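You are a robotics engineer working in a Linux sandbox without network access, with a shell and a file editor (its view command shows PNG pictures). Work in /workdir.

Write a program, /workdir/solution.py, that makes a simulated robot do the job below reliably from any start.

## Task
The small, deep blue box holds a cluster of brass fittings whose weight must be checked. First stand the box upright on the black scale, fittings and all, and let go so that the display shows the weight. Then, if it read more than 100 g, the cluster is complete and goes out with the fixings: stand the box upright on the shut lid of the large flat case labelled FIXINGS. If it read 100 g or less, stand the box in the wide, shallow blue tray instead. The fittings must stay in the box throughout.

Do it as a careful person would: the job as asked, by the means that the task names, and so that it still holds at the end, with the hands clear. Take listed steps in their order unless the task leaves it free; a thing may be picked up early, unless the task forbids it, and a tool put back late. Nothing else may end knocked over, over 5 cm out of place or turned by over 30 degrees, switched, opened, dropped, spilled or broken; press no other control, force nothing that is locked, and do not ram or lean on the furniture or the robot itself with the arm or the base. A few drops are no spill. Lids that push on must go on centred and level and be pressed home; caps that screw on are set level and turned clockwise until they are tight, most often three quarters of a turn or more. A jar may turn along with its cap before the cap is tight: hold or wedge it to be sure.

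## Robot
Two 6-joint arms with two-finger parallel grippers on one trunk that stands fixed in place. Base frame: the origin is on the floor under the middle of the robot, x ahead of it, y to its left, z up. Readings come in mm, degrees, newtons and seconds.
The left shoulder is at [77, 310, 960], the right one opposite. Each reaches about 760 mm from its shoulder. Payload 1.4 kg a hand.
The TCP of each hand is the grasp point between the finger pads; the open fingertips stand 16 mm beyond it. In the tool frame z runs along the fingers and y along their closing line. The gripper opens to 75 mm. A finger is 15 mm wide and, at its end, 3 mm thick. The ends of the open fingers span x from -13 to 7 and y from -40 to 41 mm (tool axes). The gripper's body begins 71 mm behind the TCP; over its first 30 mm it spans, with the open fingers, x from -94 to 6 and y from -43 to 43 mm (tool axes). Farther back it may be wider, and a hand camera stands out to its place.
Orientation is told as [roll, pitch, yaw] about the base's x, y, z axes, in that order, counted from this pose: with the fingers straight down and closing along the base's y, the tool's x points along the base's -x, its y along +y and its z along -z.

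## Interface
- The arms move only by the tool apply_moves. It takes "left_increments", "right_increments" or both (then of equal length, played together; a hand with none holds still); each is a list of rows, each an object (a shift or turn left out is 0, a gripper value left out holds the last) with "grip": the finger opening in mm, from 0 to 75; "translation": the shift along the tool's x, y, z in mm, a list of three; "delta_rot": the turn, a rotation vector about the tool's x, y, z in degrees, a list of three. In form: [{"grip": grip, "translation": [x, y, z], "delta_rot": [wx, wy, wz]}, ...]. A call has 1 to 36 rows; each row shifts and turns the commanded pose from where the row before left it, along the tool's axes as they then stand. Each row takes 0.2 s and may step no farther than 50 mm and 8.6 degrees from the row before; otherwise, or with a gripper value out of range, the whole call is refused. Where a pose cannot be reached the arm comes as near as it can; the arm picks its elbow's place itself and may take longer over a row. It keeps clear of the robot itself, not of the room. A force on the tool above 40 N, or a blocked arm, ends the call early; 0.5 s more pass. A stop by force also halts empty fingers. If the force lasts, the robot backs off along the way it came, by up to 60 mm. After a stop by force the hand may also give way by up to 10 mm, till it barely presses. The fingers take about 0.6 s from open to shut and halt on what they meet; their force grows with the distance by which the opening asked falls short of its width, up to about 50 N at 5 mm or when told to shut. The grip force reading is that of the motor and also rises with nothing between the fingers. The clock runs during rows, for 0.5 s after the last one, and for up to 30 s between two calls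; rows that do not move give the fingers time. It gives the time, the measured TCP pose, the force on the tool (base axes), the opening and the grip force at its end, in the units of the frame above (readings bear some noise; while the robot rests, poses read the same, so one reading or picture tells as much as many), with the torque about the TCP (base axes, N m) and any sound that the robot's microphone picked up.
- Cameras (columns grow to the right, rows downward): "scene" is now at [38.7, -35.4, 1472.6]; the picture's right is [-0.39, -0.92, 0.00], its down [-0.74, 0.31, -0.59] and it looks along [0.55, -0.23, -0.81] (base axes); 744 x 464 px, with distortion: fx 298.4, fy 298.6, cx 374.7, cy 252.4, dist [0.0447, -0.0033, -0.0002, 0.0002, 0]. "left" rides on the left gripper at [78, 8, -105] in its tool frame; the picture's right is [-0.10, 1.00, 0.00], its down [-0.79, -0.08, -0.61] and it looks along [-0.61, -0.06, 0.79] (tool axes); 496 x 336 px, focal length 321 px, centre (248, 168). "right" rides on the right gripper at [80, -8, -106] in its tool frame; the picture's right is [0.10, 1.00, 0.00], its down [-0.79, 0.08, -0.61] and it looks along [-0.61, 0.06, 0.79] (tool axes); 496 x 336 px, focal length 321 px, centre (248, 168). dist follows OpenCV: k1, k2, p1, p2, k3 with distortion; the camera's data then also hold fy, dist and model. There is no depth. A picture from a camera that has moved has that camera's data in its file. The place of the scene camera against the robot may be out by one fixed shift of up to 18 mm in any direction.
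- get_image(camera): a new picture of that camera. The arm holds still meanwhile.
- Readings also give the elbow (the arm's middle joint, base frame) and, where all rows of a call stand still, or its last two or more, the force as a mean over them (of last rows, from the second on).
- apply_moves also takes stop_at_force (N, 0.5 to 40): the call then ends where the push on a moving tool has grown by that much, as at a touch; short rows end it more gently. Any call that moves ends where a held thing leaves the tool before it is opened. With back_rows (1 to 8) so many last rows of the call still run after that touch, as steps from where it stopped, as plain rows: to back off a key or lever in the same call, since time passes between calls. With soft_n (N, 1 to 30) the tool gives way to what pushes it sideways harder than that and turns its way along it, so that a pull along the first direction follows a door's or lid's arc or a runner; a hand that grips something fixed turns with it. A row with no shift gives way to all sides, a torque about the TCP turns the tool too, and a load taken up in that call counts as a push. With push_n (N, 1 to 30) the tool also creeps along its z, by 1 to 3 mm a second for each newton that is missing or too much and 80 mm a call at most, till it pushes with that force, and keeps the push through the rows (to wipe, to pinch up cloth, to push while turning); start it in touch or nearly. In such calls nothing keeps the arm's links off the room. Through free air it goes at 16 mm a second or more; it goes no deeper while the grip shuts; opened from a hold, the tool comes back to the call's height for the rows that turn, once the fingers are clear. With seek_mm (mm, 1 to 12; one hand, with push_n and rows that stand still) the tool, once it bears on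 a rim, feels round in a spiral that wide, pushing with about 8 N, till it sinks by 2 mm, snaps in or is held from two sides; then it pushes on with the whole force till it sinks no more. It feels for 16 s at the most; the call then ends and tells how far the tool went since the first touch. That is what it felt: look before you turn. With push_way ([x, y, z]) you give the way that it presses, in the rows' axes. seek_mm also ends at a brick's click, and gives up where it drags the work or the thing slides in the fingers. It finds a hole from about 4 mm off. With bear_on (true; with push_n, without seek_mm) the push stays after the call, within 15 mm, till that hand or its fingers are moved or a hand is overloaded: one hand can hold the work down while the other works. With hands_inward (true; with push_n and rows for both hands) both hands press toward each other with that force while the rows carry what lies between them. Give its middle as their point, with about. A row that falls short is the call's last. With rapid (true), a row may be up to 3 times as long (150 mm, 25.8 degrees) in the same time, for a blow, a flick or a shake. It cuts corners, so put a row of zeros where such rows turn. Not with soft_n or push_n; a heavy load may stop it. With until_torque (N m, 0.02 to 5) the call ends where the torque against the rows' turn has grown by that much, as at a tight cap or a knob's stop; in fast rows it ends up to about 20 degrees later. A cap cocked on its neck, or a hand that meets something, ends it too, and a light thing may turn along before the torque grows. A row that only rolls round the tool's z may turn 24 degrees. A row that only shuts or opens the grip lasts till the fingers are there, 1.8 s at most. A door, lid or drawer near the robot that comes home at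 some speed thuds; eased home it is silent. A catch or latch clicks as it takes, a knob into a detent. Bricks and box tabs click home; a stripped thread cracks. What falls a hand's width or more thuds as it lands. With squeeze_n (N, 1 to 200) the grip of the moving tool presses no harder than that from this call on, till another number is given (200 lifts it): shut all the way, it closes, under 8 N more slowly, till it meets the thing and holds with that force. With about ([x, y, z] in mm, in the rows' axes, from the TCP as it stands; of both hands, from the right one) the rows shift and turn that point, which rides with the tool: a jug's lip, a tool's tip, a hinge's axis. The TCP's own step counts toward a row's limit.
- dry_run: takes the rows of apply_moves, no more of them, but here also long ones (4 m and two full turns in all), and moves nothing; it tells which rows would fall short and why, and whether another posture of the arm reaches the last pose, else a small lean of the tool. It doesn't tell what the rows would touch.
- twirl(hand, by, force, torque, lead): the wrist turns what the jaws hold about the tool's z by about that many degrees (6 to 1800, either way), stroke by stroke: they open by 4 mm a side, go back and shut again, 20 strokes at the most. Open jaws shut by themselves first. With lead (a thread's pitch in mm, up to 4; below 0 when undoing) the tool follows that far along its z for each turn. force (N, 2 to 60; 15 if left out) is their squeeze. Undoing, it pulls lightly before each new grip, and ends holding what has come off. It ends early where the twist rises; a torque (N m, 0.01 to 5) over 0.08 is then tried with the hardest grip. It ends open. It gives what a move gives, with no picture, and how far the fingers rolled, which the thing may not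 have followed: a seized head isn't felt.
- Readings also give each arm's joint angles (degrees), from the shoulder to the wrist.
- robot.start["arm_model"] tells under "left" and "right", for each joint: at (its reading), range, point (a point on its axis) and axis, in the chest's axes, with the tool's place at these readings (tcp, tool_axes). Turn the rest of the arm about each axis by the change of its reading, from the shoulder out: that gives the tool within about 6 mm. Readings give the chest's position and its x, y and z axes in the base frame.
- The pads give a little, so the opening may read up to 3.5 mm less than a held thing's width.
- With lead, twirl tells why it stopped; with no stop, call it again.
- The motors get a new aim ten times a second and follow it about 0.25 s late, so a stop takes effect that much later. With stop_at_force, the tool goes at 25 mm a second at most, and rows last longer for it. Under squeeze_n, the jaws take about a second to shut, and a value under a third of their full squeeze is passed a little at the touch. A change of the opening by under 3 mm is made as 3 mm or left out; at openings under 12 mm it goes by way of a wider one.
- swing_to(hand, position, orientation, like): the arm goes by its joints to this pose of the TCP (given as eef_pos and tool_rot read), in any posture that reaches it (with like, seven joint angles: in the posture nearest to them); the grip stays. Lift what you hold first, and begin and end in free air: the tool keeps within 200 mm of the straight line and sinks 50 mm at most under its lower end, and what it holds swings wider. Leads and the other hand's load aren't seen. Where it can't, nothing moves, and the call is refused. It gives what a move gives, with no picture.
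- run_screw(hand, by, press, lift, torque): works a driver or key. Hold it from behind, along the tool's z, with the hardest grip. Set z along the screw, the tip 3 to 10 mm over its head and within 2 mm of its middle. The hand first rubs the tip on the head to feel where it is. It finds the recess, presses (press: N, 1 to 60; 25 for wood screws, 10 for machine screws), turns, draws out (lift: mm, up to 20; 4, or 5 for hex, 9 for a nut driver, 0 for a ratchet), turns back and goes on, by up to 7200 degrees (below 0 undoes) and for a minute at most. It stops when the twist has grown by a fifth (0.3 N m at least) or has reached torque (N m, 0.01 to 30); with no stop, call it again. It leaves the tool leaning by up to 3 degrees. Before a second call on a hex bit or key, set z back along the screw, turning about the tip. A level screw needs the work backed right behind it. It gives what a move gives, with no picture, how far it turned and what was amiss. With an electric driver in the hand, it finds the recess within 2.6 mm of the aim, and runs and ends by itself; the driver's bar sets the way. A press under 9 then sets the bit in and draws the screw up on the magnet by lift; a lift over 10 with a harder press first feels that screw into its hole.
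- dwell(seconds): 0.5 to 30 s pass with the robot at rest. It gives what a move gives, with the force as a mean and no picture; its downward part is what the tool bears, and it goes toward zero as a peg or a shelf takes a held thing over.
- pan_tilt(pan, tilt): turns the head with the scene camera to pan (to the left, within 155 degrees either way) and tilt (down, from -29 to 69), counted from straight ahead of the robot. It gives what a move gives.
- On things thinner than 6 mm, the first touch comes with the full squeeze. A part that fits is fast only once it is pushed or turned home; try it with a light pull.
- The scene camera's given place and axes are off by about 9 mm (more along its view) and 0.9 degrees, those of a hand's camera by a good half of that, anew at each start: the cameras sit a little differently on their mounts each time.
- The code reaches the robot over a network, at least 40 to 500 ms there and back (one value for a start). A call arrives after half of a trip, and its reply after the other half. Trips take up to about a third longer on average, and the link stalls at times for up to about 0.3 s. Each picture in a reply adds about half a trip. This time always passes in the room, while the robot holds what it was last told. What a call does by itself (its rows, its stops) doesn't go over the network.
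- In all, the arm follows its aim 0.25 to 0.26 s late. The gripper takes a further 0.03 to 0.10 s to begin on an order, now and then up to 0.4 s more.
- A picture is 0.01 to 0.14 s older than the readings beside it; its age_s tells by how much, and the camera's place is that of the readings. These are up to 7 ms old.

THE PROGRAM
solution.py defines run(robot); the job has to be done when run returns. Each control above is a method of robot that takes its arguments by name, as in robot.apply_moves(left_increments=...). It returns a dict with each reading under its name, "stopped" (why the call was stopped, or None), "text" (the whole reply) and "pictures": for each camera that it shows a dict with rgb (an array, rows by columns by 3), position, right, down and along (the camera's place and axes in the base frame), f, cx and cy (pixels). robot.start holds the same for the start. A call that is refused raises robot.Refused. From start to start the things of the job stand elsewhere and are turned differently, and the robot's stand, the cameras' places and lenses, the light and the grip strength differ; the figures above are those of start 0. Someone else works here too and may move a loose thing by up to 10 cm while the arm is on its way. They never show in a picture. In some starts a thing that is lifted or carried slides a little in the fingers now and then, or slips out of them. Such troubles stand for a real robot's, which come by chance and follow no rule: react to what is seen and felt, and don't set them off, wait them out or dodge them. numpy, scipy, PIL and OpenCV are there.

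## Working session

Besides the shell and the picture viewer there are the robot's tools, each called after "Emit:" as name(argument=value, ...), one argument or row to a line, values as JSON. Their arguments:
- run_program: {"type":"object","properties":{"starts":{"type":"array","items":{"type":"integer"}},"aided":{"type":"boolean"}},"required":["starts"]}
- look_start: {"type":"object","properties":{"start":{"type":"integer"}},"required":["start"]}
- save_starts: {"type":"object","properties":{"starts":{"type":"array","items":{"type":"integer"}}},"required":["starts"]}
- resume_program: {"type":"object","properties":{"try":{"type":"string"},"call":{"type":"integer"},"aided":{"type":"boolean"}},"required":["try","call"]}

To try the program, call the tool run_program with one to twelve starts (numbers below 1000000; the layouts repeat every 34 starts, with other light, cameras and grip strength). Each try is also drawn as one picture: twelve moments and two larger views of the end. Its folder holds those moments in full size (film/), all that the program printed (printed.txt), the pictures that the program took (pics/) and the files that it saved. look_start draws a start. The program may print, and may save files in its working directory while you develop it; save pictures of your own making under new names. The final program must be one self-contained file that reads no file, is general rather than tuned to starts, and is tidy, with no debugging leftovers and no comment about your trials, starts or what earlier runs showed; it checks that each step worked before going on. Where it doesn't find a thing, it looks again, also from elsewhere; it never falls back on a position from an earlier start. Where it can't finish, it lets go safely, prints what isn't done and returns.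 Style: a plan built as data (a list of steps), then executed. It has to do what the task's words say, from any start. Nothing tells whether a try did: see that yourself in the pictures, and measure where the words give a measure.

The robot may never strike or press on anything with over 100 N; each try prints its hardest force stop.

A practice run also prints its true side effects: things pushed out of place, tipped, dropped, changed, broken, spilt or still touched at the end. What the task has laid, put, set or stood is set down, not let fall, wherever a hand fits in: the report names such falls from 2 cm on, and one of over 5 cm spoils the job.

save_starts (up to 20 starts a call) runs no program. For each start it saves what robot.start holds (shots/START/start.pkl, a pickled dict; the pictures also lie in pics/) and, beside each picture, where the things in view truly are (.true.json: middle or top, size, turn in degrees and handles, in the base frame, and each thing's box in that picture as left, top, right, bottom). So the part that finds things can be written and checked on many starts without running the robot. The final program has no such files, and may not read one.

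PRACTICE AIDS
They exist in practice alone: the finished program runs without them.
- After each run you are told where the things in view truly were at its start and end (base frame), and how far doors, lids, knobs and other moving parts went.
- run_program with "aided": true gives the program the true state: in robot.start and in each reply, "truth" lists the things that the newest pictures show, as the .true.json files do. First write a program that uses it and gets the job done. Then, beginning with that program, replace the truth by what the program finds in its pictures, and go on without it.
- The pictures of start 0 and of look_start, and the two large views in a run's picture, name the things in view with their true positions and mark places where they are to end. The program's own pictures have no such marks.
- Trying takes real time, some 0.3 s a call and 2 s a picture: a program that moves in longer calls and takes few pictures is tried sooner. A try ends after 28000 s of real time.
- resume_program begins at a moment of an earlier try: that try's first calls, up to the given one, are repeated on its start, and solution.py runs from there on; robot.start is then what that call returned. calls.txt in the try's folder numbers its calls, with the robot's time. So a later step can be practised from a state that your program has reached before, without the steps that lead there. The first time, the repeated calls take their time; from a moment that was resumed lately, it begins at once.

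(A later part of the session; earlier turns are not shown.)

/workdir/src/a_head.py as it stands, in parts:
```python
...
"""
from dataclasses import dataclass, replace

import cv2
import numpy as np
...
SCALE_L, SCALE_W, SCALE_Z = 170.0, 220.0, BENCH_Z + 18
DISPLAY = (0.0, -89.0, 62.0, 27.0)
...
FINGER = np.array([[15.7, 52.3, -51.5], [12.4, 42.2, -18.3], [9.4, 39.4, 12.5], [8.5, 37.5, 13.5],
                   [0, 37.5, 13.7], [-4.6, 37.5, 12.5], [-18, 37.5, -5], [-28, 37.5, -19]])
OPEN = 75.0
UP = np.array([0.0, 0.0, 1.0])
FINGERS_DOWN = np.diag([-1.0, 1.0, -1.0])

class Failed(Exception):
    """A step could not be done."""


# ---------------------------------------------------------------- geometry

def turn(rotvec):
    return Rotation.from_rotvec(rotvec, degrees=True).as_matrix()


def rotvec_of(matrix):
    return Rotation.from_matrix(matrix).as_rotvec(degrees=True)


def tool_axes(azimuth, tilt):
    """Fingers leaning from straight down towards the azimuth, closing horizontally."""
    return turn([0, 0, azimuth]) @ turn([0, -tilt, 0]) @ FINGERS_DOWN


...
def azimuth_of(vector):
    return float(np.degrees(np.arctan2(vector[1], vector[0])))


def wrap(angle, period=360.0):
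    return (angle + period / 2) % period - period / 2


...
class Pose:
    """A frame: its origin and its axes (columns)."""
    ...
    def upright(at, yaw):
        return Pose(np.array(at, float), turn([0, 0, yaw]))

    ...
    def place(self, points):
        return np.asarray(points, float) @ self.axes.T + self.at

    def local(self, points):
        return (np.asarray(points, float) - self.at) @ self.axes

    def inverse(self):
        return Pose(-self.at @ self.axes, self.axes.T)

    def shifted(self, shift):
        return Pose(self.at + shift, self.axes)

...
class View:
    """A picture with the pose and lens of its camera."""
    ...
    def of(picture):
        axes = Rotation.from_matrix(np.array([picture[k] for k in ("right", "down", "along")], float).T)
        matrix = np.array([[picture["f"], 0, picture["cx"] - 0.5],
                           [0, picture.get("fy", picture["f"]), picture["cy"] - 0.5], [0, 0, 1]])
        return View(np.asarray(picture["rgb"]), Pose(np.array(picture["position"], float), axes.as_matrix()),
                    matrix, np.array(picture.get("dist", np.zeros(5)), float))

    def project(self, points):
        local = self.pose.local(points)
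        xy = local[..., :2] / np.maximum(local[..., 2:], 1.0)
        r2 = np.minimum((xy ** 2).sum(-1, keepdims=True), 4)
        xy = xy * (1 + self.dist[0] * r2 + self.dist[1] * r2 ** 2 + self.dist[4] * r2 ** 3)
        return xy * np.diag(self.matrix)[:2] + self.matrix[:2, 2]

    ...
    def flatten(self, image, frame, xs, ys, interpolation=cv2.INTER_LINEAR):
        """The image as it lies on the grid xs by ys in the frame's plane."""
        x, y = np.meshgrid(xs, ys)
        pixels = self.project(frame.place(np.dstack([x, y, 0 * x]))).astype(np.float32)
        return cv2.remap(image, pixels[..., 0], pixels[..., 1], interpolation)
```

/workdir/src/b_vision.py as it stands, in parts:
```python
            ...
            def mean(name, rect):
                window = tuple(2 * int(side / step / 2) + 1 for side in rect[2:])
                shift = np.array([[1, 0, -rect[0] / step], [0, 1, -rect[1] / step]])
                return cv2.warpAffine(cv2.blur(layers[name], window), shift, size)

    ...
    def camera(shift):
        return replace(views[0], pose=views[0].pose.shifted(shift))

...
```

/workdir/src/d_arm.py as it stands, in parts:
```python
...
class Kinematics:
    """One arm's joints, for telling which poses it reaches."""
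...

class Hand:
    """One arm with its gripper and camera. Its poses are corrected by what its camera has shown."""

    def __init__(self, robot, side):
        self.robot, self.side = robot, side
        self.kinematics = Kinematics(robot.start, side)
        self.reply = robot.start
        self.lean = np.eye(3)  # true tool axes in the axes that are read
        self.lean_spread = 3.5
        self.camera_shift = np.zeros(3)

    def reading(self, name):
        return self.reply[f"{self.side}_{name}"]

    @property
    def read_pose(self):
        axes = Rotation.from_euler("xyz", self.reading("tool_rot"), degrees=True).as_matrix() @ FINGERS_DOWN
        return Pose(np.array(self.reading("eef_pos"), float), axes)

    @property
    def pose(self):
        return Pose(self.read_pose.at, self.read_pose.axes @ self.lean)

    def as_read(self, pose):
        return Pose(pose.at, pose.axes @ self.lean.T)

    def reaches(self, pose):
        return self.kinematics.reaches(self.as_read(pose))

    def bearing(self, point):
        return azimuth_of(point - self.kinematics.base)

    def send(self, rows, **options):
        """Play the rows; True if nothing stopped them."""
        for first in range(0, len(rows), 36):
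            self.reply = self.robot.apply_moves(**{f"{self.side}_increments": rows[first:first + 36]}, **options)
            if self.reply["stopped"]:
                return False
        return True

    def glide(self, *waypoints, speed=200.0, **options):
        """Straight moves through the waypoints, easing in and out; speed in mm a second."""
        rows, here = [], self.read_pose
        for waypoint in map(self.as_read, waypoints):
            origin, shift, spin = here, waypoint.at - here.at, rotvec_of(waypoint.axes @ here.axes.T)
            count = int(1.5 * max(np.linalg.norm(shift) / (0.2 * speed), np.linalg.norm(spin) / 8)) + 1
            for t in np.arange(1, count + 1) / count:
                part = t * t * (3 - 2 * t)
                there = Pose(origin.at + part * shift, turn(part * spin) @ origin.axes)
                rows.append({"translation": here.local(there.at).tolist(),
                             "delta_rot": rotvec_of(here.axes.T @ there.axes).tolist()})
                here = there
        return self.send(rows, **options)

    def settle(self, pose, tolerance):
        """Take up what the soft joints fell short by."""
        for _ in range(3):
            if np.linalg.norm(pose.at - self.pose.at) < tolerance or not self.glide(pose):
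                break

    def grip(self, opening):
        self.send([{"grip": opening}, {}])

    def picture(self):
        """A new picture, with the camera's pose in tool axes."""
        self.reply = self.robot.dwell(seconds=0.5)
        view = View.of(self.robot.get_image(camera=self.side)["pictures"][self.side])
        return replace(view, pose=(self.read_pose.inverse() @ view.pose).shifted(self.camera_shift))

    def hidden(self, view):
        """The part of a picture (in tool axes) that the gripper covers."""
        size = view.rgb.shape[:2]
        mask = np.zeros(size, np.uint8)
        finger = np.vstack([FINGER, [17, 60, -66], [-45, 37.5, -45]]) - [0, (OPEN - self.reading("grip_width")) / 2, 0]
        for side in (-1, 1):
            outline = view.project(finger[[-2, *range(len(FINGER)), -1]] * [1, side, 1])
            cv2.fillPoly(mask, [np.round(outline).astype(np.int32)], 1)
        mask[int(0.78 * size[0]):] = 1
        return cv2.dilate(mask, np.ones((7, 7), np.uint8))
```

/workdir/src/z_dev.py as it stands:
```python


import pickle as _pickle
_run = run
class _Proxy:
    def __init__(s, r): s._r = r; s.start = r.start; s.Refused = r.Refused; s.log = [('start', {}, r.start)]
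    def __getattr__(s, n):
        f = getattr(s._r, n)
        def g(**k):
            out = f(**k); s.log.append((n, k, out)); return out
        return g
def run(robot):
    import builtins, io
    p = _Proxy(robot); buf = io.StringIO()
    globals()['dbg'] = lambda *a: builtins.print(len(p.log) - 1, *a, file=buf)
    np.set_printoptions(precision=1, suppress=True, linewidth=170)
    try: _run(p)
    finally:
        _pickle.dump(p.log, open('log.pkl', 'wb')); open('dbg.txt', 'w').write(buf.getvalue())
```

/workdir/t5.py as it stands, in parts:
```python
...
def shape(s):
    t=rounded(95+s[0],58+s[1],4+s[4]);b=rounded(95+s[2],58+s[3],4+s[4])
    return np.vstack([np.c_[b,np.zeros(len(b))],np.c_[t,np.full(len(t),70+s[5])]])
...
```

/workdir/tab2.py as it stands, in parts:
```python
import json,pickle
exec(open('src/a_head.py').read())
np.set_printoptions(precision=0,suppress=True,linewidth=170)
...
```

View /workdir/v/s1.png

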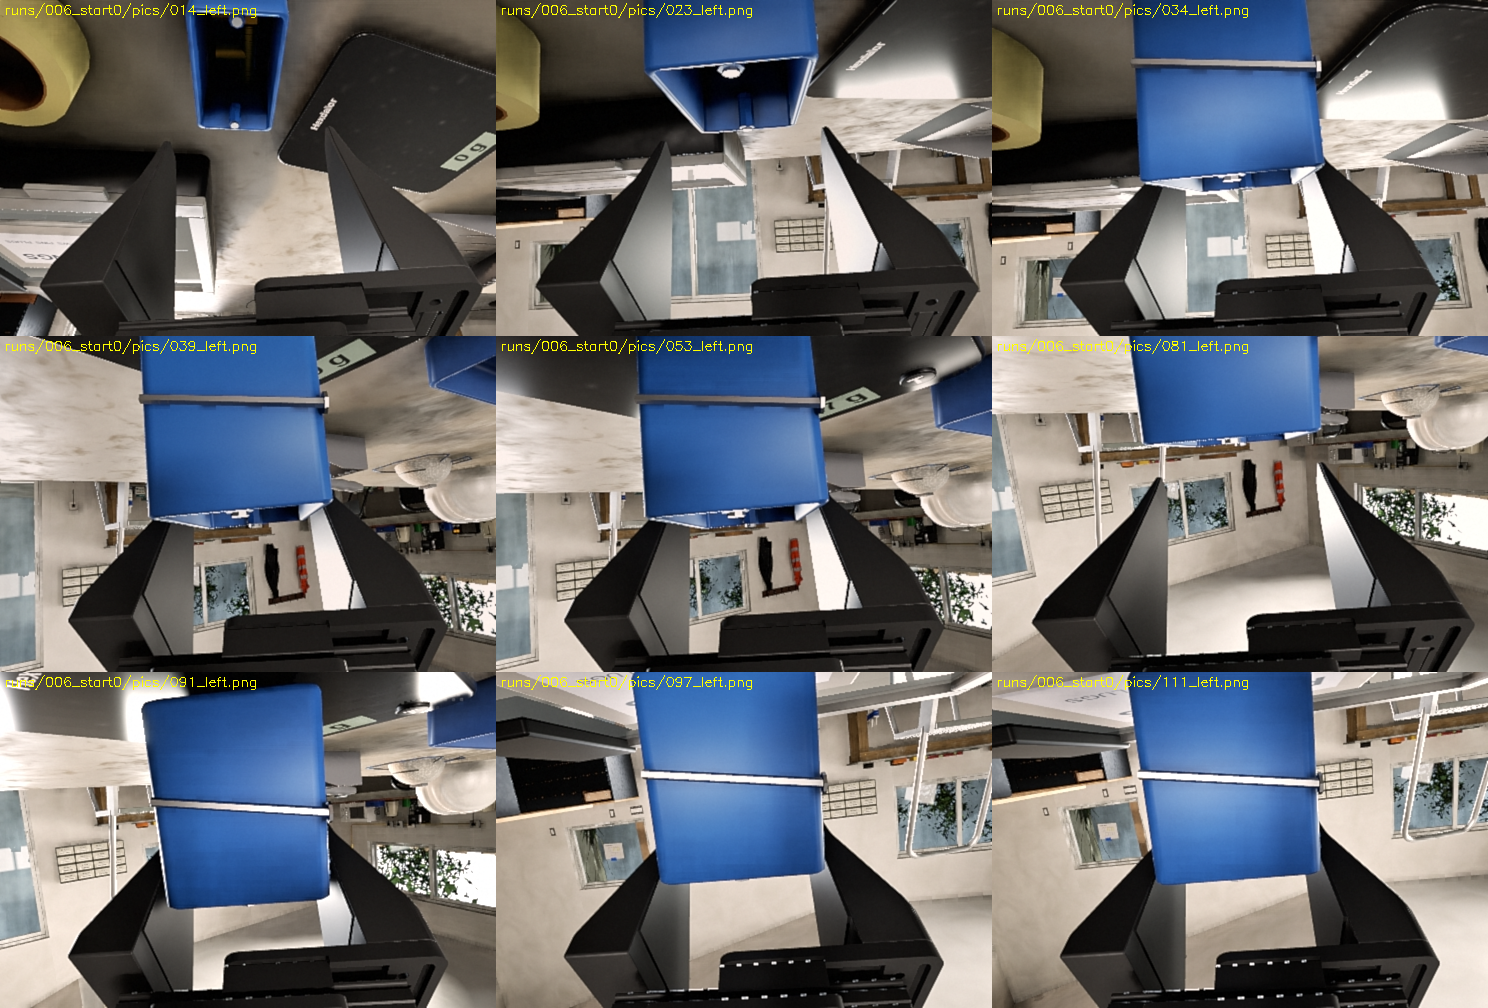

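View /workdir/v/s2.png

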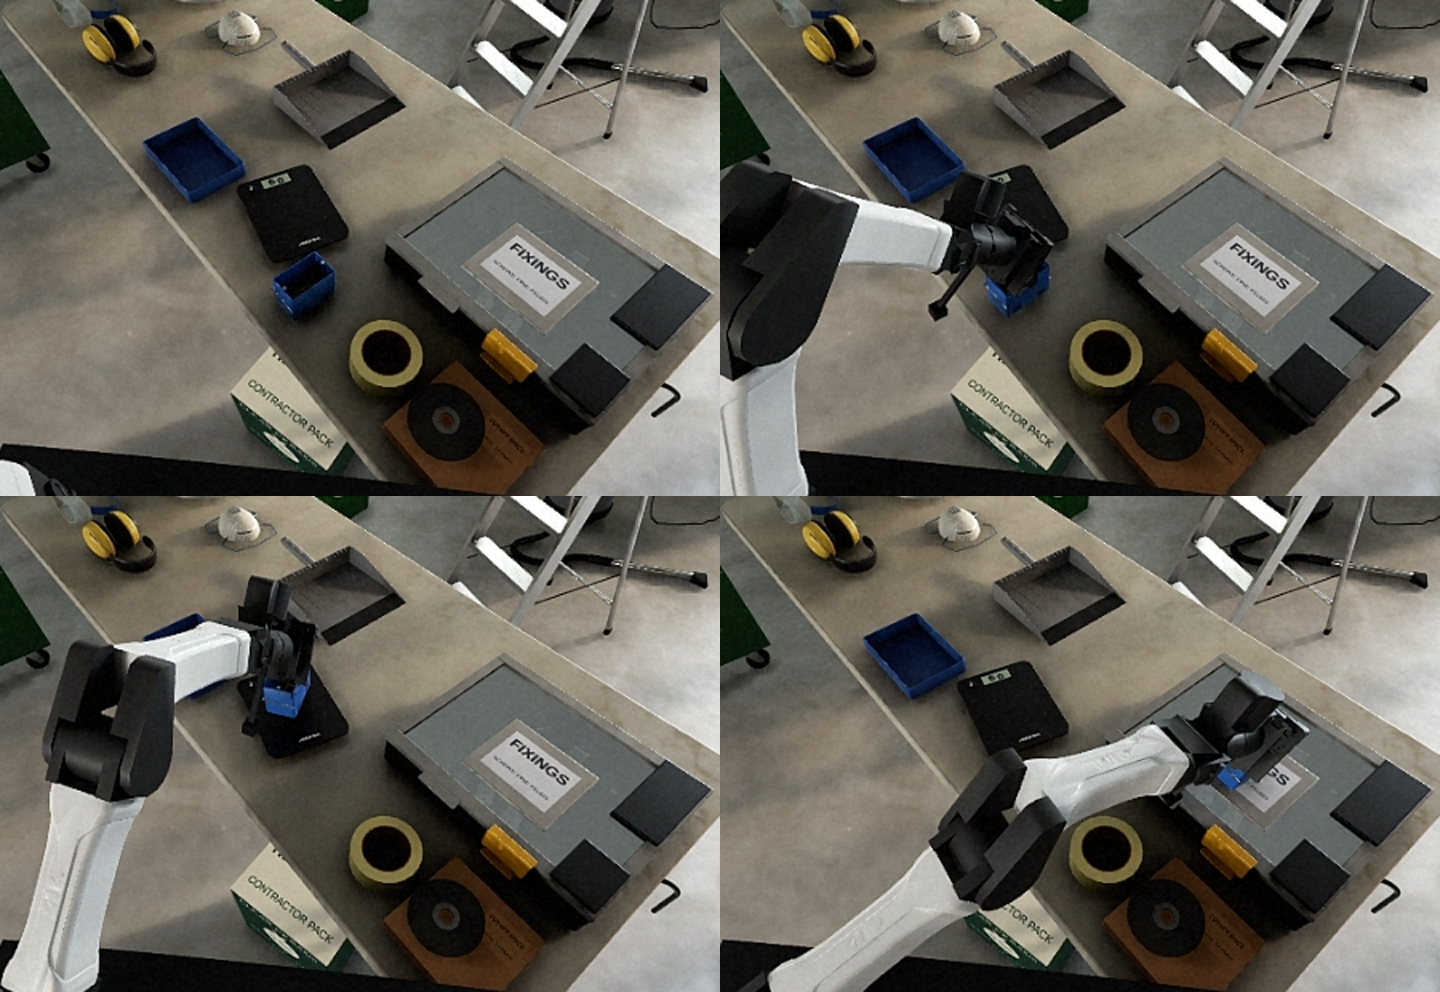

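```bash
cd /workdir; cp -r src src_old; python - <<'E'
s=open('src/d_arm.py').read()
head=s[:s.index('class Hand:')]
new='''class Hand:
    """One arm with its gripper and camera. Its poses are corrected by what its camera has shown."""

    def __init__(self, robot, side):
        self.robot, self.side = robot, side
        self.kinematics = Kinematics(robot.start, side)
        self.reply = robot.start
        self.aim = self.read_pose  # the commanded pose, which the soft joints trail
        self.lean = np.eye(3)  # true tool axes in the axes that are read
        self.lean_spread = 3.5
        self.camera_shift = np.zeros(3)
        self.lens = self.in_tool_axes(robot.start["pictures"][side])

    def reading(self, name):
        return self.reply[f"{self.side}_{name}"]

    @property
    def read_pose(self):
        axes = Rotation.from_euler("xyz", self.reading("tool_rot"), degrees=True).as_matrix() @ FINGERS_DOWN
        return Pose(np.array(self.reading("eef_pos"), float), axes)

    @property
    def pose(self):
        return Pose(self.read_pose.at, self.read_pose.axes @ self.lean)

    def as_read(self, pose):
        return Pose(pose.at, pose.axes @ self.lean.T)

    def reaches(self, *poses):
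        return all(self.kinematics.reaches(self.as_read(pose)) for pose in poses)

    def bearing(self, point):
        return azimuth_of(point - self.kinematics.base)

    def send(self, rows):
        for first in range(0, len(rows), 36):
            self.reply = self.robot.apply_moves(**{f"{self.side}_increments": rows[first:first + 36]})
            if self.reply["stopped"]:
                self.aim = self.read_pose
                raise Setback(f"the {self.side} arm was stopped: {self.reply['stopped']}")

    def steer(self, aims, speed):
        """Straight moves of the commanded pose, easing in and out; speed in mm a second."""
        rows = []
        for aim in aims:
            origin, shift, spin = self.aim, aim.at - self.aim.at, rotvec_of(aim.axes @ self.aim.axes.T)
            count = int(1.5 * max(np.linalg.norm(shift) / (0.2 * speed), np.linalg.norm(spin) / 8)) + 1
            for t in np.arange(1, count + 1) / count:
                part = t * t * (3 - 2 * t)
                there = Pose(origin.at + part * shift, turn(part * spin) @ origin.axes)
                rows.append({"translation": self.aim.local(there.at).tolist(),
                             "delta_rot": rotvec_of(self.aim.axes.T @ there.axes).tolist()})
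                self.aim = there
        self.send(rows)

    def go(self, *poses, speed=200):
        self.steer([self.as_read(pose) for pose in poses], speed)

    def shift(self, vector, speed=80):
        self.steer([self.aim.shifted(vector)], speed)

    def correct(self, pose, speed=80):
        """Move by as much as the tool is off the pose."""
        here = self.pose
        self.steer([Pose(self.aim.at + pose.at - here.at, pose.axes @ here.axes.T @ self.aim.axes)], speed)

    def settle(self, pose, tolerance):
        """Take up what the soft joints fell short by."""
        for _ in range(4):
            if np.linalg.norm(pose.at - self.pose.at) > tolerance:
                self.correct(pose)

    def grip(self, opening):
        self.send([{"grip": opening}, {}])

    def in_tool_axes(self, picture):
        view = View.of(picture)
        return replace(view, pose=(self.read_pose.inverse() @ view.pose).shifted(self.camera_shift))

    def picture(self):
        """A new picture, with the camera's pose in tool axes."""
        self.reply = self.robot.dwell(seconds=0.5)
        return self.in_tool_axes(self.robot.get_image(camera=self.side)["pictures"][self.side])

    def hidden(self, view):
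        """The part of a picture (in tool axes) that the gripper covers."""
        size = view.rgb.shape[:2]
        mask = np.zeros(size, np.uint8)
        finger = np.vstack([FINGER, [17, 60, -66], [-45, 37.5, -45]]) - [0, (OPEN - self.reading("grip_width")) / 2, 0]
        for side in (-1, 1):
            outline = view.project(finger[[-2, *range(len(FINGER)), -1]] * [1, side, 1])
            cv2.fillPoly(mask, [np.round(outline).astype(np.int32)], 1)
        mask[int(0.78 * size[0]):] = 1
        return cv2.dilate(mask, np.ones((7, 7), np.uint8))
'''
open('src/d_arm.py','w').write(head+new)
s=open('src/a_head.py').read()
s=s.replace('''class Failed(Exception):
    """A step could not be done."""
''','''class Failed(Exception):
    """A step cannot be done."""


class Setback(Exception):
    """Something went amiss that a fresh look and another attempt may put right."""
''')
open('src/a_head.py','w').write(s)
E
cat > e4.py <<'E'

def run(robot):
    L=Hand(robot,'left')
    T={t['name']:t for t in robot.start['truth']}
    sc=Pose.upright(np.r_[T['mixing scale']['centre'][:2],SCALE_Z],T['mixing scale']['yaw'])
    p=sc.place([0,-52,14]); az=L.bearing(p)
    P=Pose(p,tool_axes(az,22)@turn([0,0,-wrap(sc.yaw+90-az)]))
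    L.go(P.shifted(UP*150),P.shifted(UP*25)); L.settle(P.shifted(UP*25),2); L.picture()
    L.shift(-UP*20)
    for k in range(34):
        L.shift(-UP*(1.5 if k<16 else 3.5)); L.picture(); dbg(L.pose.at,L.reading('contact_force'))
    L.shift(UP*200)
E
cat src/a_head.py src/b_vision.py src/d_arm.py e4.py src/z_dev.py > solution.py
```

```text
(no output)
```

Emit:
run_program(
  starts=[13],
  aided=true,
)

```text
start 13: the program ran to its end; ended at 145 s after 111 calls; force stops 0; side effects: none; picture: runs/007_start13/film.png
truly, at the start (base frame, mm): junction box middle [516.0, 135.0, 770.0], turned 135.0 degrees; mixing scale middle [649.0, 216.0, 744.0], turned -122.0 degrees; organizer lid middle [575.0, -261.0, 799.0], turned to -0.0 degrees (shut 0.0, open 110.0); abrasive disc middle [308.0, -103.0, 766.0], turned 135.0 degrees; organizer latch middle [403.0, -191.0, 794.0], turned to -0.0 degrees (shut 0.0, open 70.0); abrasive disc carton middle [290.0, -127.0, 750.0], turned -135.0 degrees; masking tape roll middle [400.0, -11.0, 759.0], turned 135.0 degrees; wire nut middle [442.0, -286.0, 751.0], turned -177.0 degrees; mixing scale tare button middle [547.0, 215.0, 754.0], slid to -0.0 (shut 0.0, open 2.0); brass tee middle [527.0, 121.0, 746.0], turned 135.0 degrees; corner bracket middle [541.0, -187.0, 759.0], turned 164.0 degrees; driver bit middle [597.0, -130.0, 742.0], turned 135.0 degrees; screw organizer middle [574.0, -263.0, 766.0], turned -135.0 degrees; driver bit middle [640.0, -88.0, 742.0], turned 135.0 degrees; wire nut middle [555.0, -400.0, 751.0], turned 140.0 degrees; corner bracket middle [612.0, -343.0, 759.0], turned 142.0 degrees
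truly, at the end (base frame, mm): junction box middle [516.0, 135.0, 770.0], turned 135.0 degrees; mixing scale middle [651.0, 216.0, 744.0], turned -122.0 degrees; organizer lid middle [575.0, -261.0, 799.0], turned to -0.0 degrees (shut 0.0, open 110.0); mixing scale tare button middle [548.0, 215.0, 754.0], slid to -0.0 (shut 0.0, open 2.0); brass tee middle [527.0, 121.0, 746.0], turned 135.0 degrees; abrasive disc middle [308.0, -103.0, 766.0], turned 135.0 degrees; organizer latch middle [403.0, -191.0, 794.0], turned to -0.0 degrees (shut 0.0, open 70.0); abrasive disc carton middle [290.0, -127.0, 750.0], turned -135.0 degrees; masking tape roll middle [400.0, -11.0, 759.0], turned 135.0 degrees; wire nut middle [442.0, -286.0, 751.0], turned -177.0 degrees; parts tray middle [827.0, 417.0, 752.0], turned -135.0 degrees; corner bracket middle [541.0, -187.0, 759.0], turned 164.0 degrees; driver bit middle [640.0, -88.0, 742.0], turned 135.0 degrees; driver bit middle [597.0, -130.0, 742.0], turned 135.0 degrees; screw organizer middle [574.0, -263.0, 766.0], turned -135.0 degrees; wire nut middle [555.0, -400.0, 751.0], turned 140.0 degrees
truly, parts that move: organizer lid turns from 0 (shut) to 110 (open) degrees: -0 at the start, -0 to -0 on the way, -0 at the end; organizer latch turns from 0 (shut) to 70 (open) degrees: -0 at the start, -0 to -0 on the way, -0 at the end; mixing scale tare button slides from 0 (shut) to 2 (open) mm: -0 at the start, -0 to -0 on the way, -0 at the end
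```

```bash
cd /workdir; ls runs/007_start13/pics/*left.png | wc -l; python - <<'E'
import cv2,numpy as np,glob
fs=sorted(glob.glob('/workdir/runs/007_start13/pics/*left.png'))[1:]
ims=[cv2.imread(f)[0:150,100:400] for f in fs]
while len(ims)%5: ims.append(0*ims[0])
cv2.imwrite('/workdir/v/s1.png',np.vstack([np.hstack(ims[i:i+5]) for i in range(0,len(ims),5)]))
E
```

```text
36
```

View /workdir/v/s1.png

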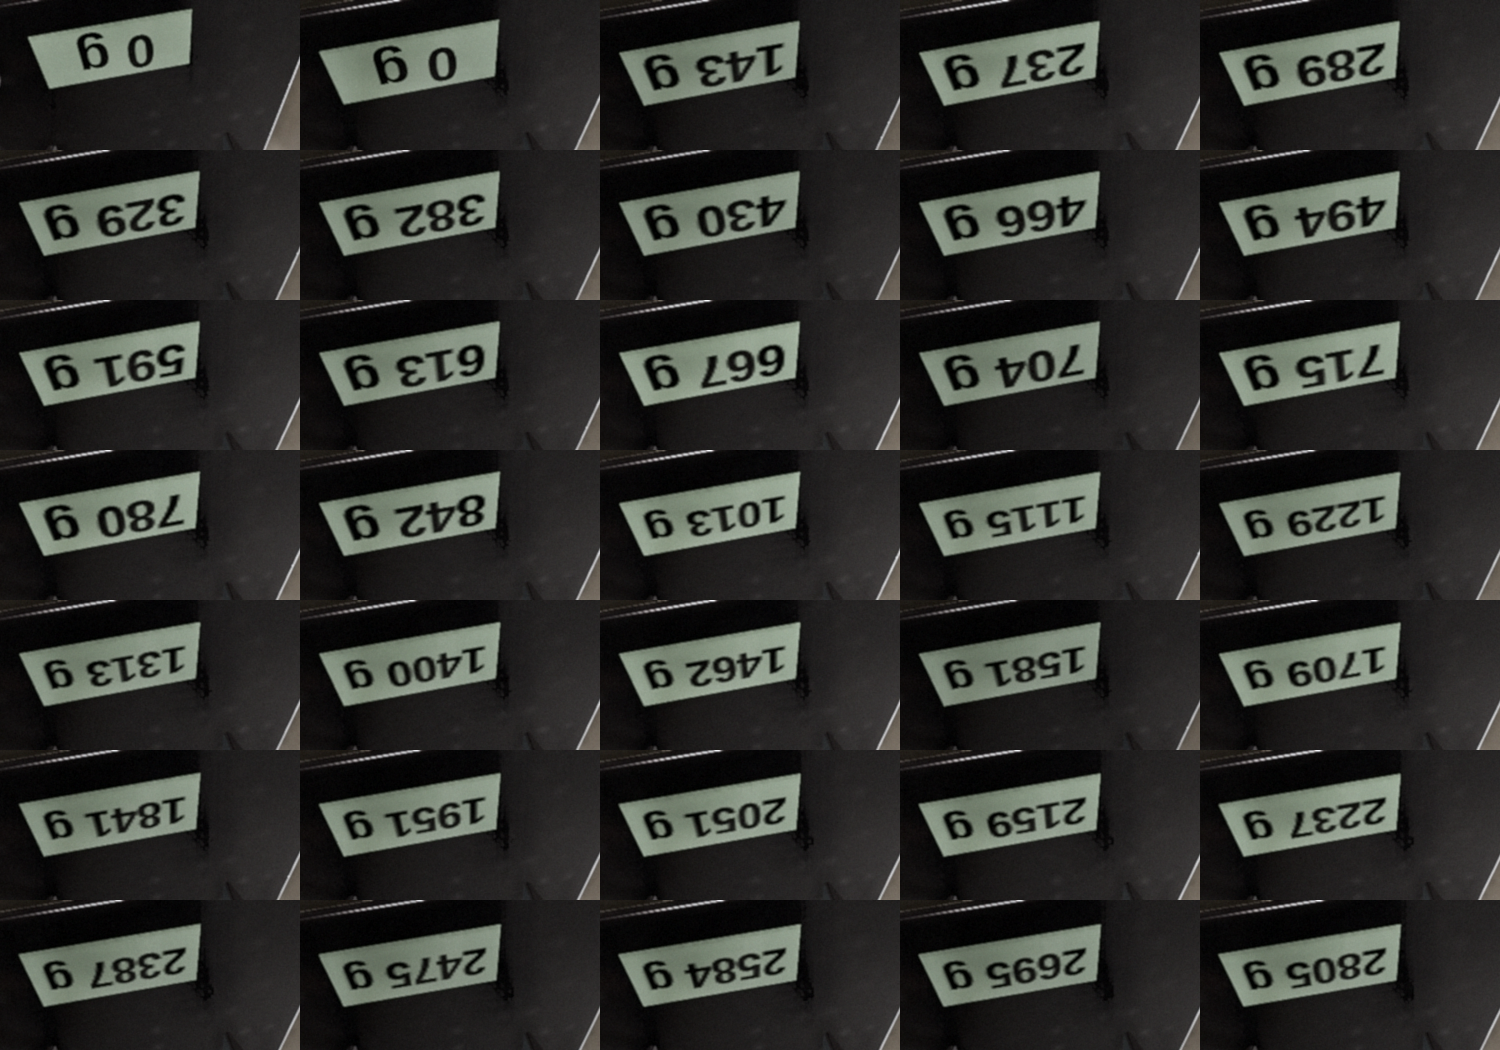

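```bash
cd /workdir; cat > src/c_display.py <<'E'

# ---------------------------------------------------------------- reading the display

def display_patch(view, scale):
    """The display, straightened at 2 pixels a mm, as ink from 0 to 1; None unless all of it shows."""
    length, width = (int(2 * side) for side in DISPLAY[2:])
    frame = Pose(scale.place([*DISPLAY[:2], 0]), scale.axes)
    grid = np.arange(-70, 70, 0.5)
    flat = view.flatten(view.rgb.astype(np.float32), frame, grid, -grid, cv2.INTER_CUBIC)
    paleness = np.minimum(flat[..., 1], flat[..., 0] * 1.3)
    blank = cv2.morphologyEx(paleness, cv2.MORPH_CLOSE, cv2.getStructuringElement(cv2.MORPH_ELLIPSE, (19, 19)))
    template = cv2.GaussianBlur(np.pad(np.ones((width, length), np.float32), 10), (0, 0), 1.5)
    _, score, _, corner = cv2.minMaxLoc(cv2.matchTemplate(blank, template, cv2.TM_CCOEFF))
    warp = np.float32([[1, 0, corner[0]], [0, 1, corner[1]], [0, 0, 1]])
    try:
        for blur in (15, 3):
            score, warp = cv2.findTransformECC(template, blank, warp, cv2.MOTION_HOMOGRAPHY, (3, 60, 1e-4), None, blur)
    except cv2.error:
        return None
    patch = cv2.warpPerspective(paleness, warp, template.shape[::-1], flags=cv2.INTER_LINEAR | cv2.WARP_INVERSE_MAP)
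    return score, warp, patch[10:-10, 10:-10]
E
cat > ld.py <<'E'
import pickle,glob,json,sys,time
exec(''.join(open(f).read() for f in ('src/a_head.py','src/b_vision.py','src/c_display.py','src/d_arm.py')))
np.set_printoptions(precision=2,suppress=True,linewidth=170)
def pics(run,cam='left'):
    log=pickle.load(open(run+'/log.pkl','rb'))
    return log,[(i,r['pictures'][cam]) for i,(n,k,r) in enumerate(log) if n=='get_image' and k['camera']==cam]
E
cat > t9.py <<'E'
exec(open('ld.py').read())
log,P=pics('runs/007_start13'); sc=Pose.upright([649,216,753],-122)
out=[];keep=[]
for i,p in P:
    r=display_patch(View.of(p),sc)
    if i<15: print(i,r[0],r[1].ravel())
    keep.append(r[2])
pickle.dump(keep,open('v/patches.pkl','wb'))
log,P=pics('runs/006_start0'); sc=Pose.upright([669,151,753],120)
for i,p in P:
    if 48<i<62:
        r=display_patch(View.of(p),sc); print(i,r and (r[0],r[1].ravel()))
        if r: keep.append(r[2])
ims=[cv2.resize(np.clip(k/k.max()*255,0,255).astype(np.uint8),None,fx=2,fy=2) for k in keep]
while len(ims)%6: ims.append(0*ims[0])
ims=[np.pad(i,2) for i in ims]
cv2.imwrite('v/s1.png',np.vstack([np.hstack(ims[i:i+6]) for i in range(0,len(ims),6)]))
E
python t9.py; grep -o '"mixing scale", "centre[^}]*' shots/0/pics/000_scene.true.json | head -2
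```

```text
7 0.9942231201461131 [ 1.01  0.   77.26  0.02  0.94 89.02  0.    0.    1.  ]
11 0.9873542492771794 [ 1.04  0.   75.41  0.03  0.95 89.99  0.    0.    1.  ]
14 0.9860189837515664 [ 1.04  0.   75.57  0.03  0.95 90.08  0.    0.    1.  ]
50 (0.9093652904180155, array([ 1.  , -0.38, 40.02,  0.27,  0.72, 89.2 ,  0.  , -0.  ,  1.  ], dtype=float32))
53 None
56 (0.9322206718427779, array([ 0.86, -0.26, 68.97,  0.11,  0.78, 54.33, -0.  , -0.  ,  1.  ], dtype=float32))
60 (0.9094939090037882, array([ 1.08, -0.1 , 32.34,  0.28,  1.06, 82.84,  0.  ,  0.  ,  1.  ], dtype=float32))
"mixing scale", "centre": [669.0, 151.0, 744.0], "size": [170.0, 220.0, 18.0], "yaw": 120.0, "tilt": 0, "foot_top_z": [735.0, 753.0], "box": [196, 220, 286, 291]
```

View /workdir/v/s1.png

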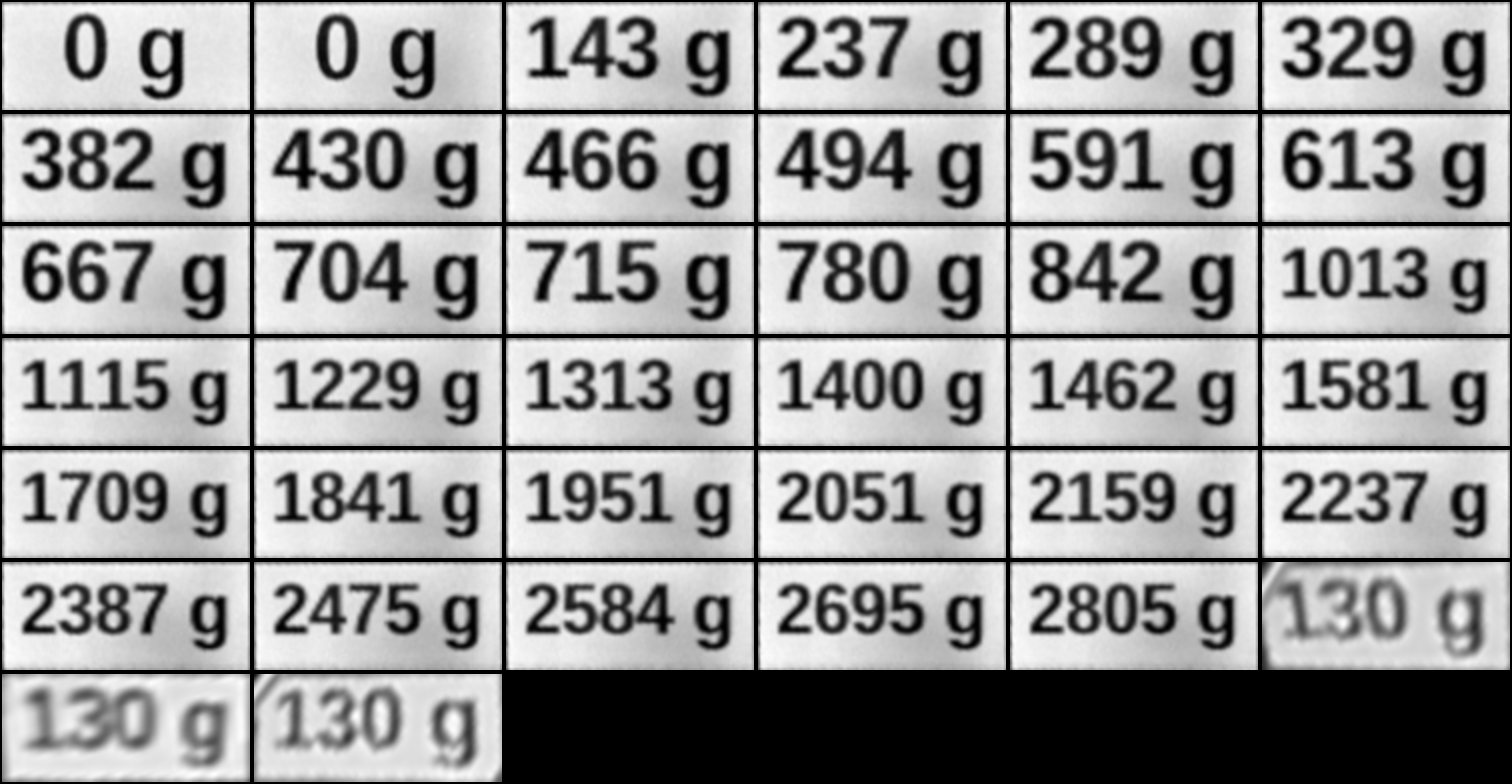

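```bash
cd /workdir; cat > t10.py <<'E'
exec(open('ld.py').read())
keep=pickle.load(open('v/patches.pkl','rb'))
vals=[0,0,143,237,289,329,382,430,466,494,591,613,667,704,715,780,842,1013,1115,1229,1313,1400,1462,1581,1709,1841,1951,2051,2159,2237,2387,2475,2584,2695,2805]
def ink(p):
    b=cv2.GaussianBlur(cv2.morphologyEx(p,cv2.MORPH_CLOSE,cv2.getStructuringElement(cv2.MORPH_ELLIPSE,(19,19))),(0,0),2)
    return np.clip(1-p/b,0,1)
for k,v in zip(keep,vals):
    if v in (0,143,430,780,1013,2805):
        I=ink(k)[2:-2,2:-2]; xs=np.where(I.max(0)>.45)[0]+2; ys=np.where(I.max(1)>.45)[0]+2
        yd=np.where(I[:,:58].max(1)>.45)[0]+2
        print(v,xs[0],xs[-1],ys[0],ys[-1],yd[-1],np.where(np.diff(xs)>1)[0].size,[ (xs[i],xs[i+1]) for i in np.where(np.diff(xs)>1)[0]])
# cell grid: pitch p, 9 columns a cell, rows at same size
acc={}
for k,v in zip(keep,vals):
    s=str(v)
    if len(s)!=3: continue
    I=ink(k); pitch=22.6; x0=62-pitch*(3+1.6)/2
    for j,ch in enumerate(s+'g'):
        x=x0+pitch*(j if ch!='g' else 3.55)
        u=pitch/8
        big=cv2.warpAffine(I,np.array([[u/4,0,x+u/8-.5],[0,u/4,7.2+u/8-.5]]),(32,56),flags=cv2.INTER_LINEAR|cv2.WARP_INVERSE_MAP)
        acc.setdefault(ch,[]).append(cv2.resize(big,(8,14),interpolation=cv2.INTER_AREA))
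G={c:np.mean(a,0)/0.85 for c,a in acc.items()}
for r in range(14):
    print(' '.join(''.join('.:+#'[int(np.clip(round(x*3),0,3))] for x in G[c][r]) for c in '0123456789g'))
E
python t10.py
```

```text
0 32 90 6 48 38 1 [(np.int64(51), np.int64(69))]
0 31 89 6 48 38 1 [(np.int64(51), np.int64(68))]
143 12 111 7 46 37 2 [(np.int64(30), np.int64(32)), (np.int64(75), np.int64(90))]
430 10 111 7 46 37 3 [(np.int64(31), np.int64(33)), (np.int64(52), np.int64(56)), (np.int64(75), np.int64(90))]
780 11 111 8 46 37 3 [(np.int64(29), np.int64(33)), (np.int64(52), np.int64(56)), (np.int64(74), np.int64(90))]
1013 11 111 11 43 35 4 [(np.int64(26), np.int64(29)), (np.int64(44), np.int64(48)), (np.int64(63), np.int64(66)), (np.int64(82), np.int64(94))]
2805 10 111 11 43 35 4 [(np.int64(26), np.int64(29)), (np.int64(44), np.int64(48)), (np.int64(63), np.int64(66)), (np.int64(82), np.int64(94))]
.:+++:.. ..:++... .:++++.. .:++++.. ...:++:. :++++++. .:++++.. +++++++: .:++++:. .:+++:.. ........
:##+##:. .+###:.. :##+##+. :##+##+. ...+##:. :##++::. .+#+##+. +++++##: :##:+#+. :##+##:. ........
:#+.:#+. :++##:.. +#+.:##. +#:.:#+. ..:###:. :#+..... :#+.:+:. ....:#+. +#+.:##: +#:.:#+. .:::::::
+#:.:##. ..:##:.. .:..:##. ....:#+. .:#++#:. +#+::... +#:..... ....+#:. +#+.:#+. +#:.:##: :###+##+
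+#:..##: ..:##:.. ....+#+. ..::+#:. .+#:+#:. +#####:. +#++#+:. ...:#+.. :+#++#:. +#:.:##: +#+::##+
+#:..##: ..:##:.. ...+##:. ..+##+.. :#+.+#:. +#+:+##: +##++#+. ..:##:.. .+###+:. +##:+##: ##:..+#+
+#:..##: ..:##:.. ..+#+:.. ...:+#+. +#:.+#:. .:..:##: +#+.:##: ..:#+... +#+.:##: .+##+##: ##:..+#+
+#:.:##: ..:##:.. .+#+:... .:..:##: #######+ .....+#: +#:..##: ..+#:... ##:..##: ....:##: ##:..+#+
:#+.:#+. ..:##:.. :##:.... +#:.:##: :+++##+: ++:.:##: +#+.:##: .:##:... +#:.:##: :+:.:#+. ##+.:##+
:##+##:. :++##++: +##++++: +##+##+. ....+#:. +##+##+. :##++#+. .:##:... +##:+#+. :##+##:. +##++##+
.:+##+.. :+++##+: ++++##+: .+###+:. ....++:. .+###+:. .:+##+:. .:++.... .:+##+:. .:###:.. .+##++#+
........ ........ ........ ........ ........ ........ ........ ........ ........ ........ .::..+#:
........ ........ ........ ........ ........ ........ ........ ........ ........ ........ :#+::##:
........ ........ ........ ........ ........ ........ ........ ........ ........ ........ :+####:.
```

```bash
cd /workdir; python t10.py | tail -14 > v/glyphs.txt; python - <<'E'
g=open('/workdir/v/glyphs.txt').read()
open('/workdir/src/c_display.py','w').write('''
# ---------------------------------------------------------------- reading the display

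GLYPH_ART = """
'''+g+'''"""
GLYPHS = {sign: np.float32([[".:+#".index(dot) / 3 for dot in line.split()[i]] for line in GLYPH_ART.split("\\n")[1:-1]])
          for i, sign in enumerate("0123456789g")}


def display_ink(view, scale):
    """The display, straightened at 2 pixels a mm, as ink from 0 to 1; None unless all of it shows."""
    length, width = (int(2 * side) for side in DISPLAY[2:])
    grid = np.arange(-70, 70, 0.5)
    frame = Pose(scale.place([*DISPLAY[:2], 0]), scale.axes)
    flat = view.flatten(view.rgb.astype(np.float32), frame, grid, -grid, cv2.INTER_CUBIC)
    paleness = np.minimum(flat[..., 1], 1.3 * flat[..., 0])
    blank = cv2.morphologyEx(paleness, cv2.MORPH_CLOSE, cv2.getStructuringElement(cv2.MORPH_ELLIPSE, (19, 19)))
    template = cv2.GaussianBlur(np.pad(np.ones((width, length), np.float32), 10), (0, 0), 1.5)
    corner = cv2.minMaxLoc(cv2.matchTemplate(blank, template, cv2.TM_CCOEFF))[3]
    warp = np.float32([[1, 0, corner[0]], [0, 1, corner[1]]])
    try:
        for blur in (15, 3):
            likeness, warp = cv2.findTransformECC(template, blank, warp, cv2.MOTION_AFFINE, (3, 60, 1e-4), None, blur)
    except cv2.error:
        return None
    ink = np.clip(1 - paleness / np.maximum(blank, 1), 0, 1)
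    ink = cv2.warpAffine(ink, warp, template.shape[::-1], flags=cv2.INTER_LINEAR | cv2.WARP_INVERSE_MAP)
    return np.pad(ink[13:-13, 13:-13], 3) if likeness > 0.85 else None


def read_grams(ink):
    """The centred number before the "g", or None where a digit is in doubt."""
    def likeness(image, pattern):
        return cv2.matchTemplate(image, pattern, cv2.TM_CCOEFF_NORMED).max()

    readings = []
    for count, blur in product(range(1, 5), (0.8, 1.4, 2.0)):
        glyphs = {sign: cv2.GaussianBlur(cv2.resize(glyph, (16, 28)), (0, 0), blur, borderType=cv2.BORDER_CONSTANT)
                  for sign, glyph in GLYPHS.items()}
        zoom = 16 / min(23.7, 104 / (count + 1.6))
        size = (16 * count + 26 + 28, 28 + 6)
        text = cv2.getRectSubPix(cv2.resize(ink, None, fx=zoom, fy=zoom, interpolation=cv2.INTER_AREA), size,
                                 tuple(np.array(ink.shape[::-1]) * zoom / 2 - 0.5))
        text = cv2.GaussianBlur(text, (0, 0), 0.6)
        ranks = [sorted((likeness(text[:, 12 + 16 * i:32 + 16 * i], glyphs[digit]), digit) for digit in "0123456789")
                 for i in range(count)]
        digits = "".join(rank[-1][1] for rank in ranks)
        gap = np.zeros((28, 9), np.float32)
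        whole = likeness(text, np.hstack([gap, *(glyphs[digit] for digit in digits), gap, glyphs["g"], gap]))
        readings.append((whole, min(rank[-1][0] - rank[-2][0] for rank in ranks), int(digits)))
    whole, lead, grams = max(readings)
    return grams if whole > 0.8 and lead > 0.02 else None
''')
s=open('/workdir/src/a_head.py').read()
s=s.replace("from dataclasses import dataclass, replace\n","from dataclasses import dataclass, replace\nfrom itertools import product\n")
open('/workdir/src/a_head.py','w').write(s)
E
cat > t11.py <<'E'
exec(open('ld.py').read())
src=open('src/c_display.py').read().replace("    return grams if whole","    DB.append((round(float(whole),2),round(float(lead),3),grams))\n    return grams if whole").replace("    return np.pad(ink[13","    DB.append(round(likeness,2))\n    return np.pad(ink[13")
DB=[]; exec(src)
vals=[0,0,143,237,289,329,382,430,466,494,591,613,667,704,715,780,842,1013,1115,1229,1313,1400,1462,1581,1709,1841,1951,2051,2159,2237,2387,2475,2584,2695,2805]
log,P=pics('runs/007_start13'); rng=np.random.default_rng(0)
for f in (1,0.4,0.3,0.22):
    ok=bad=no=0; S=[]
    for (i,p),val in zip(P,vals):
        v=View.of(p); M=v.matrix.copy(); im=cv2.resize(v.rgb,None,fx=f,fy=f,interpolation=cv2.INTER_AREA).astype(np.float32)
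        if f<1: im=cv2.GaussianBlur(im,(0,0),0.7)+rng.normal(0,4,im.shape)
        M[:2]*=f; M[:2,2]+=f/2-.5
        sc=Pose.upright(np.array([649,216,753])+rng.normal(0,[8,8,3]),-122+rng.normal(0,3))
        DB.clear(); ink=display_ink(replace(v,rgb=im,matrix=M),sc); g=None if ink is None else read_grams(ink)
        ok+=g==val; no+=g is None; bad+=g not in (None,val)
        if g!=val: print('  ',f,val,DB)
        else: S.append((DB[0],*DB[1][:2]))
    print(f,ok,no,bad,np.min(S,0),np.median(S,0))
log,P=pics('runs/006_start0'); sc=Pose.upright([669,151,753],120)
for i,p in P:
    if 48<i<62:
        DB.clear(); ink=display_ink(View.of(p),sc); print(i,None if ink is None else read_grams(ink),DB)
E
python t11.py
```

```text
1 35 0 0 [0.98 0.94 0.08] [0.98 0.96 0.12]
0.4 35 0 0 [0.98 0.95 0.05] [0.98 0.96 0.11]
0.3 35 0 0 [0.96 0.92 0.03] [0.98 0.94 0.11]
   0.22 780 [0.96, (0.9, 0.0, 700)]
   0.22 1841 [0.96, (0.92, 0.009, 1841)]
   0.22 2387 [0.96, (0.88, 0.001, 2347)]
   0.22 2584 [0.96, (0.89, 0.01, 2584)]
   0.22 2695 [0.95, (0.88, 0.014, 2695)]
0.22 30 5 0 [0.95 0.87 0.03] [0.96 0.91 0.08]
50 130 [0.9, (0.93, 0.142, 130)]
53 None [0.62]
56 130 [0.93, (0.93, 0.105, 130)]
60 130 [0.91, (0.94, 0.133, 130)]
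```

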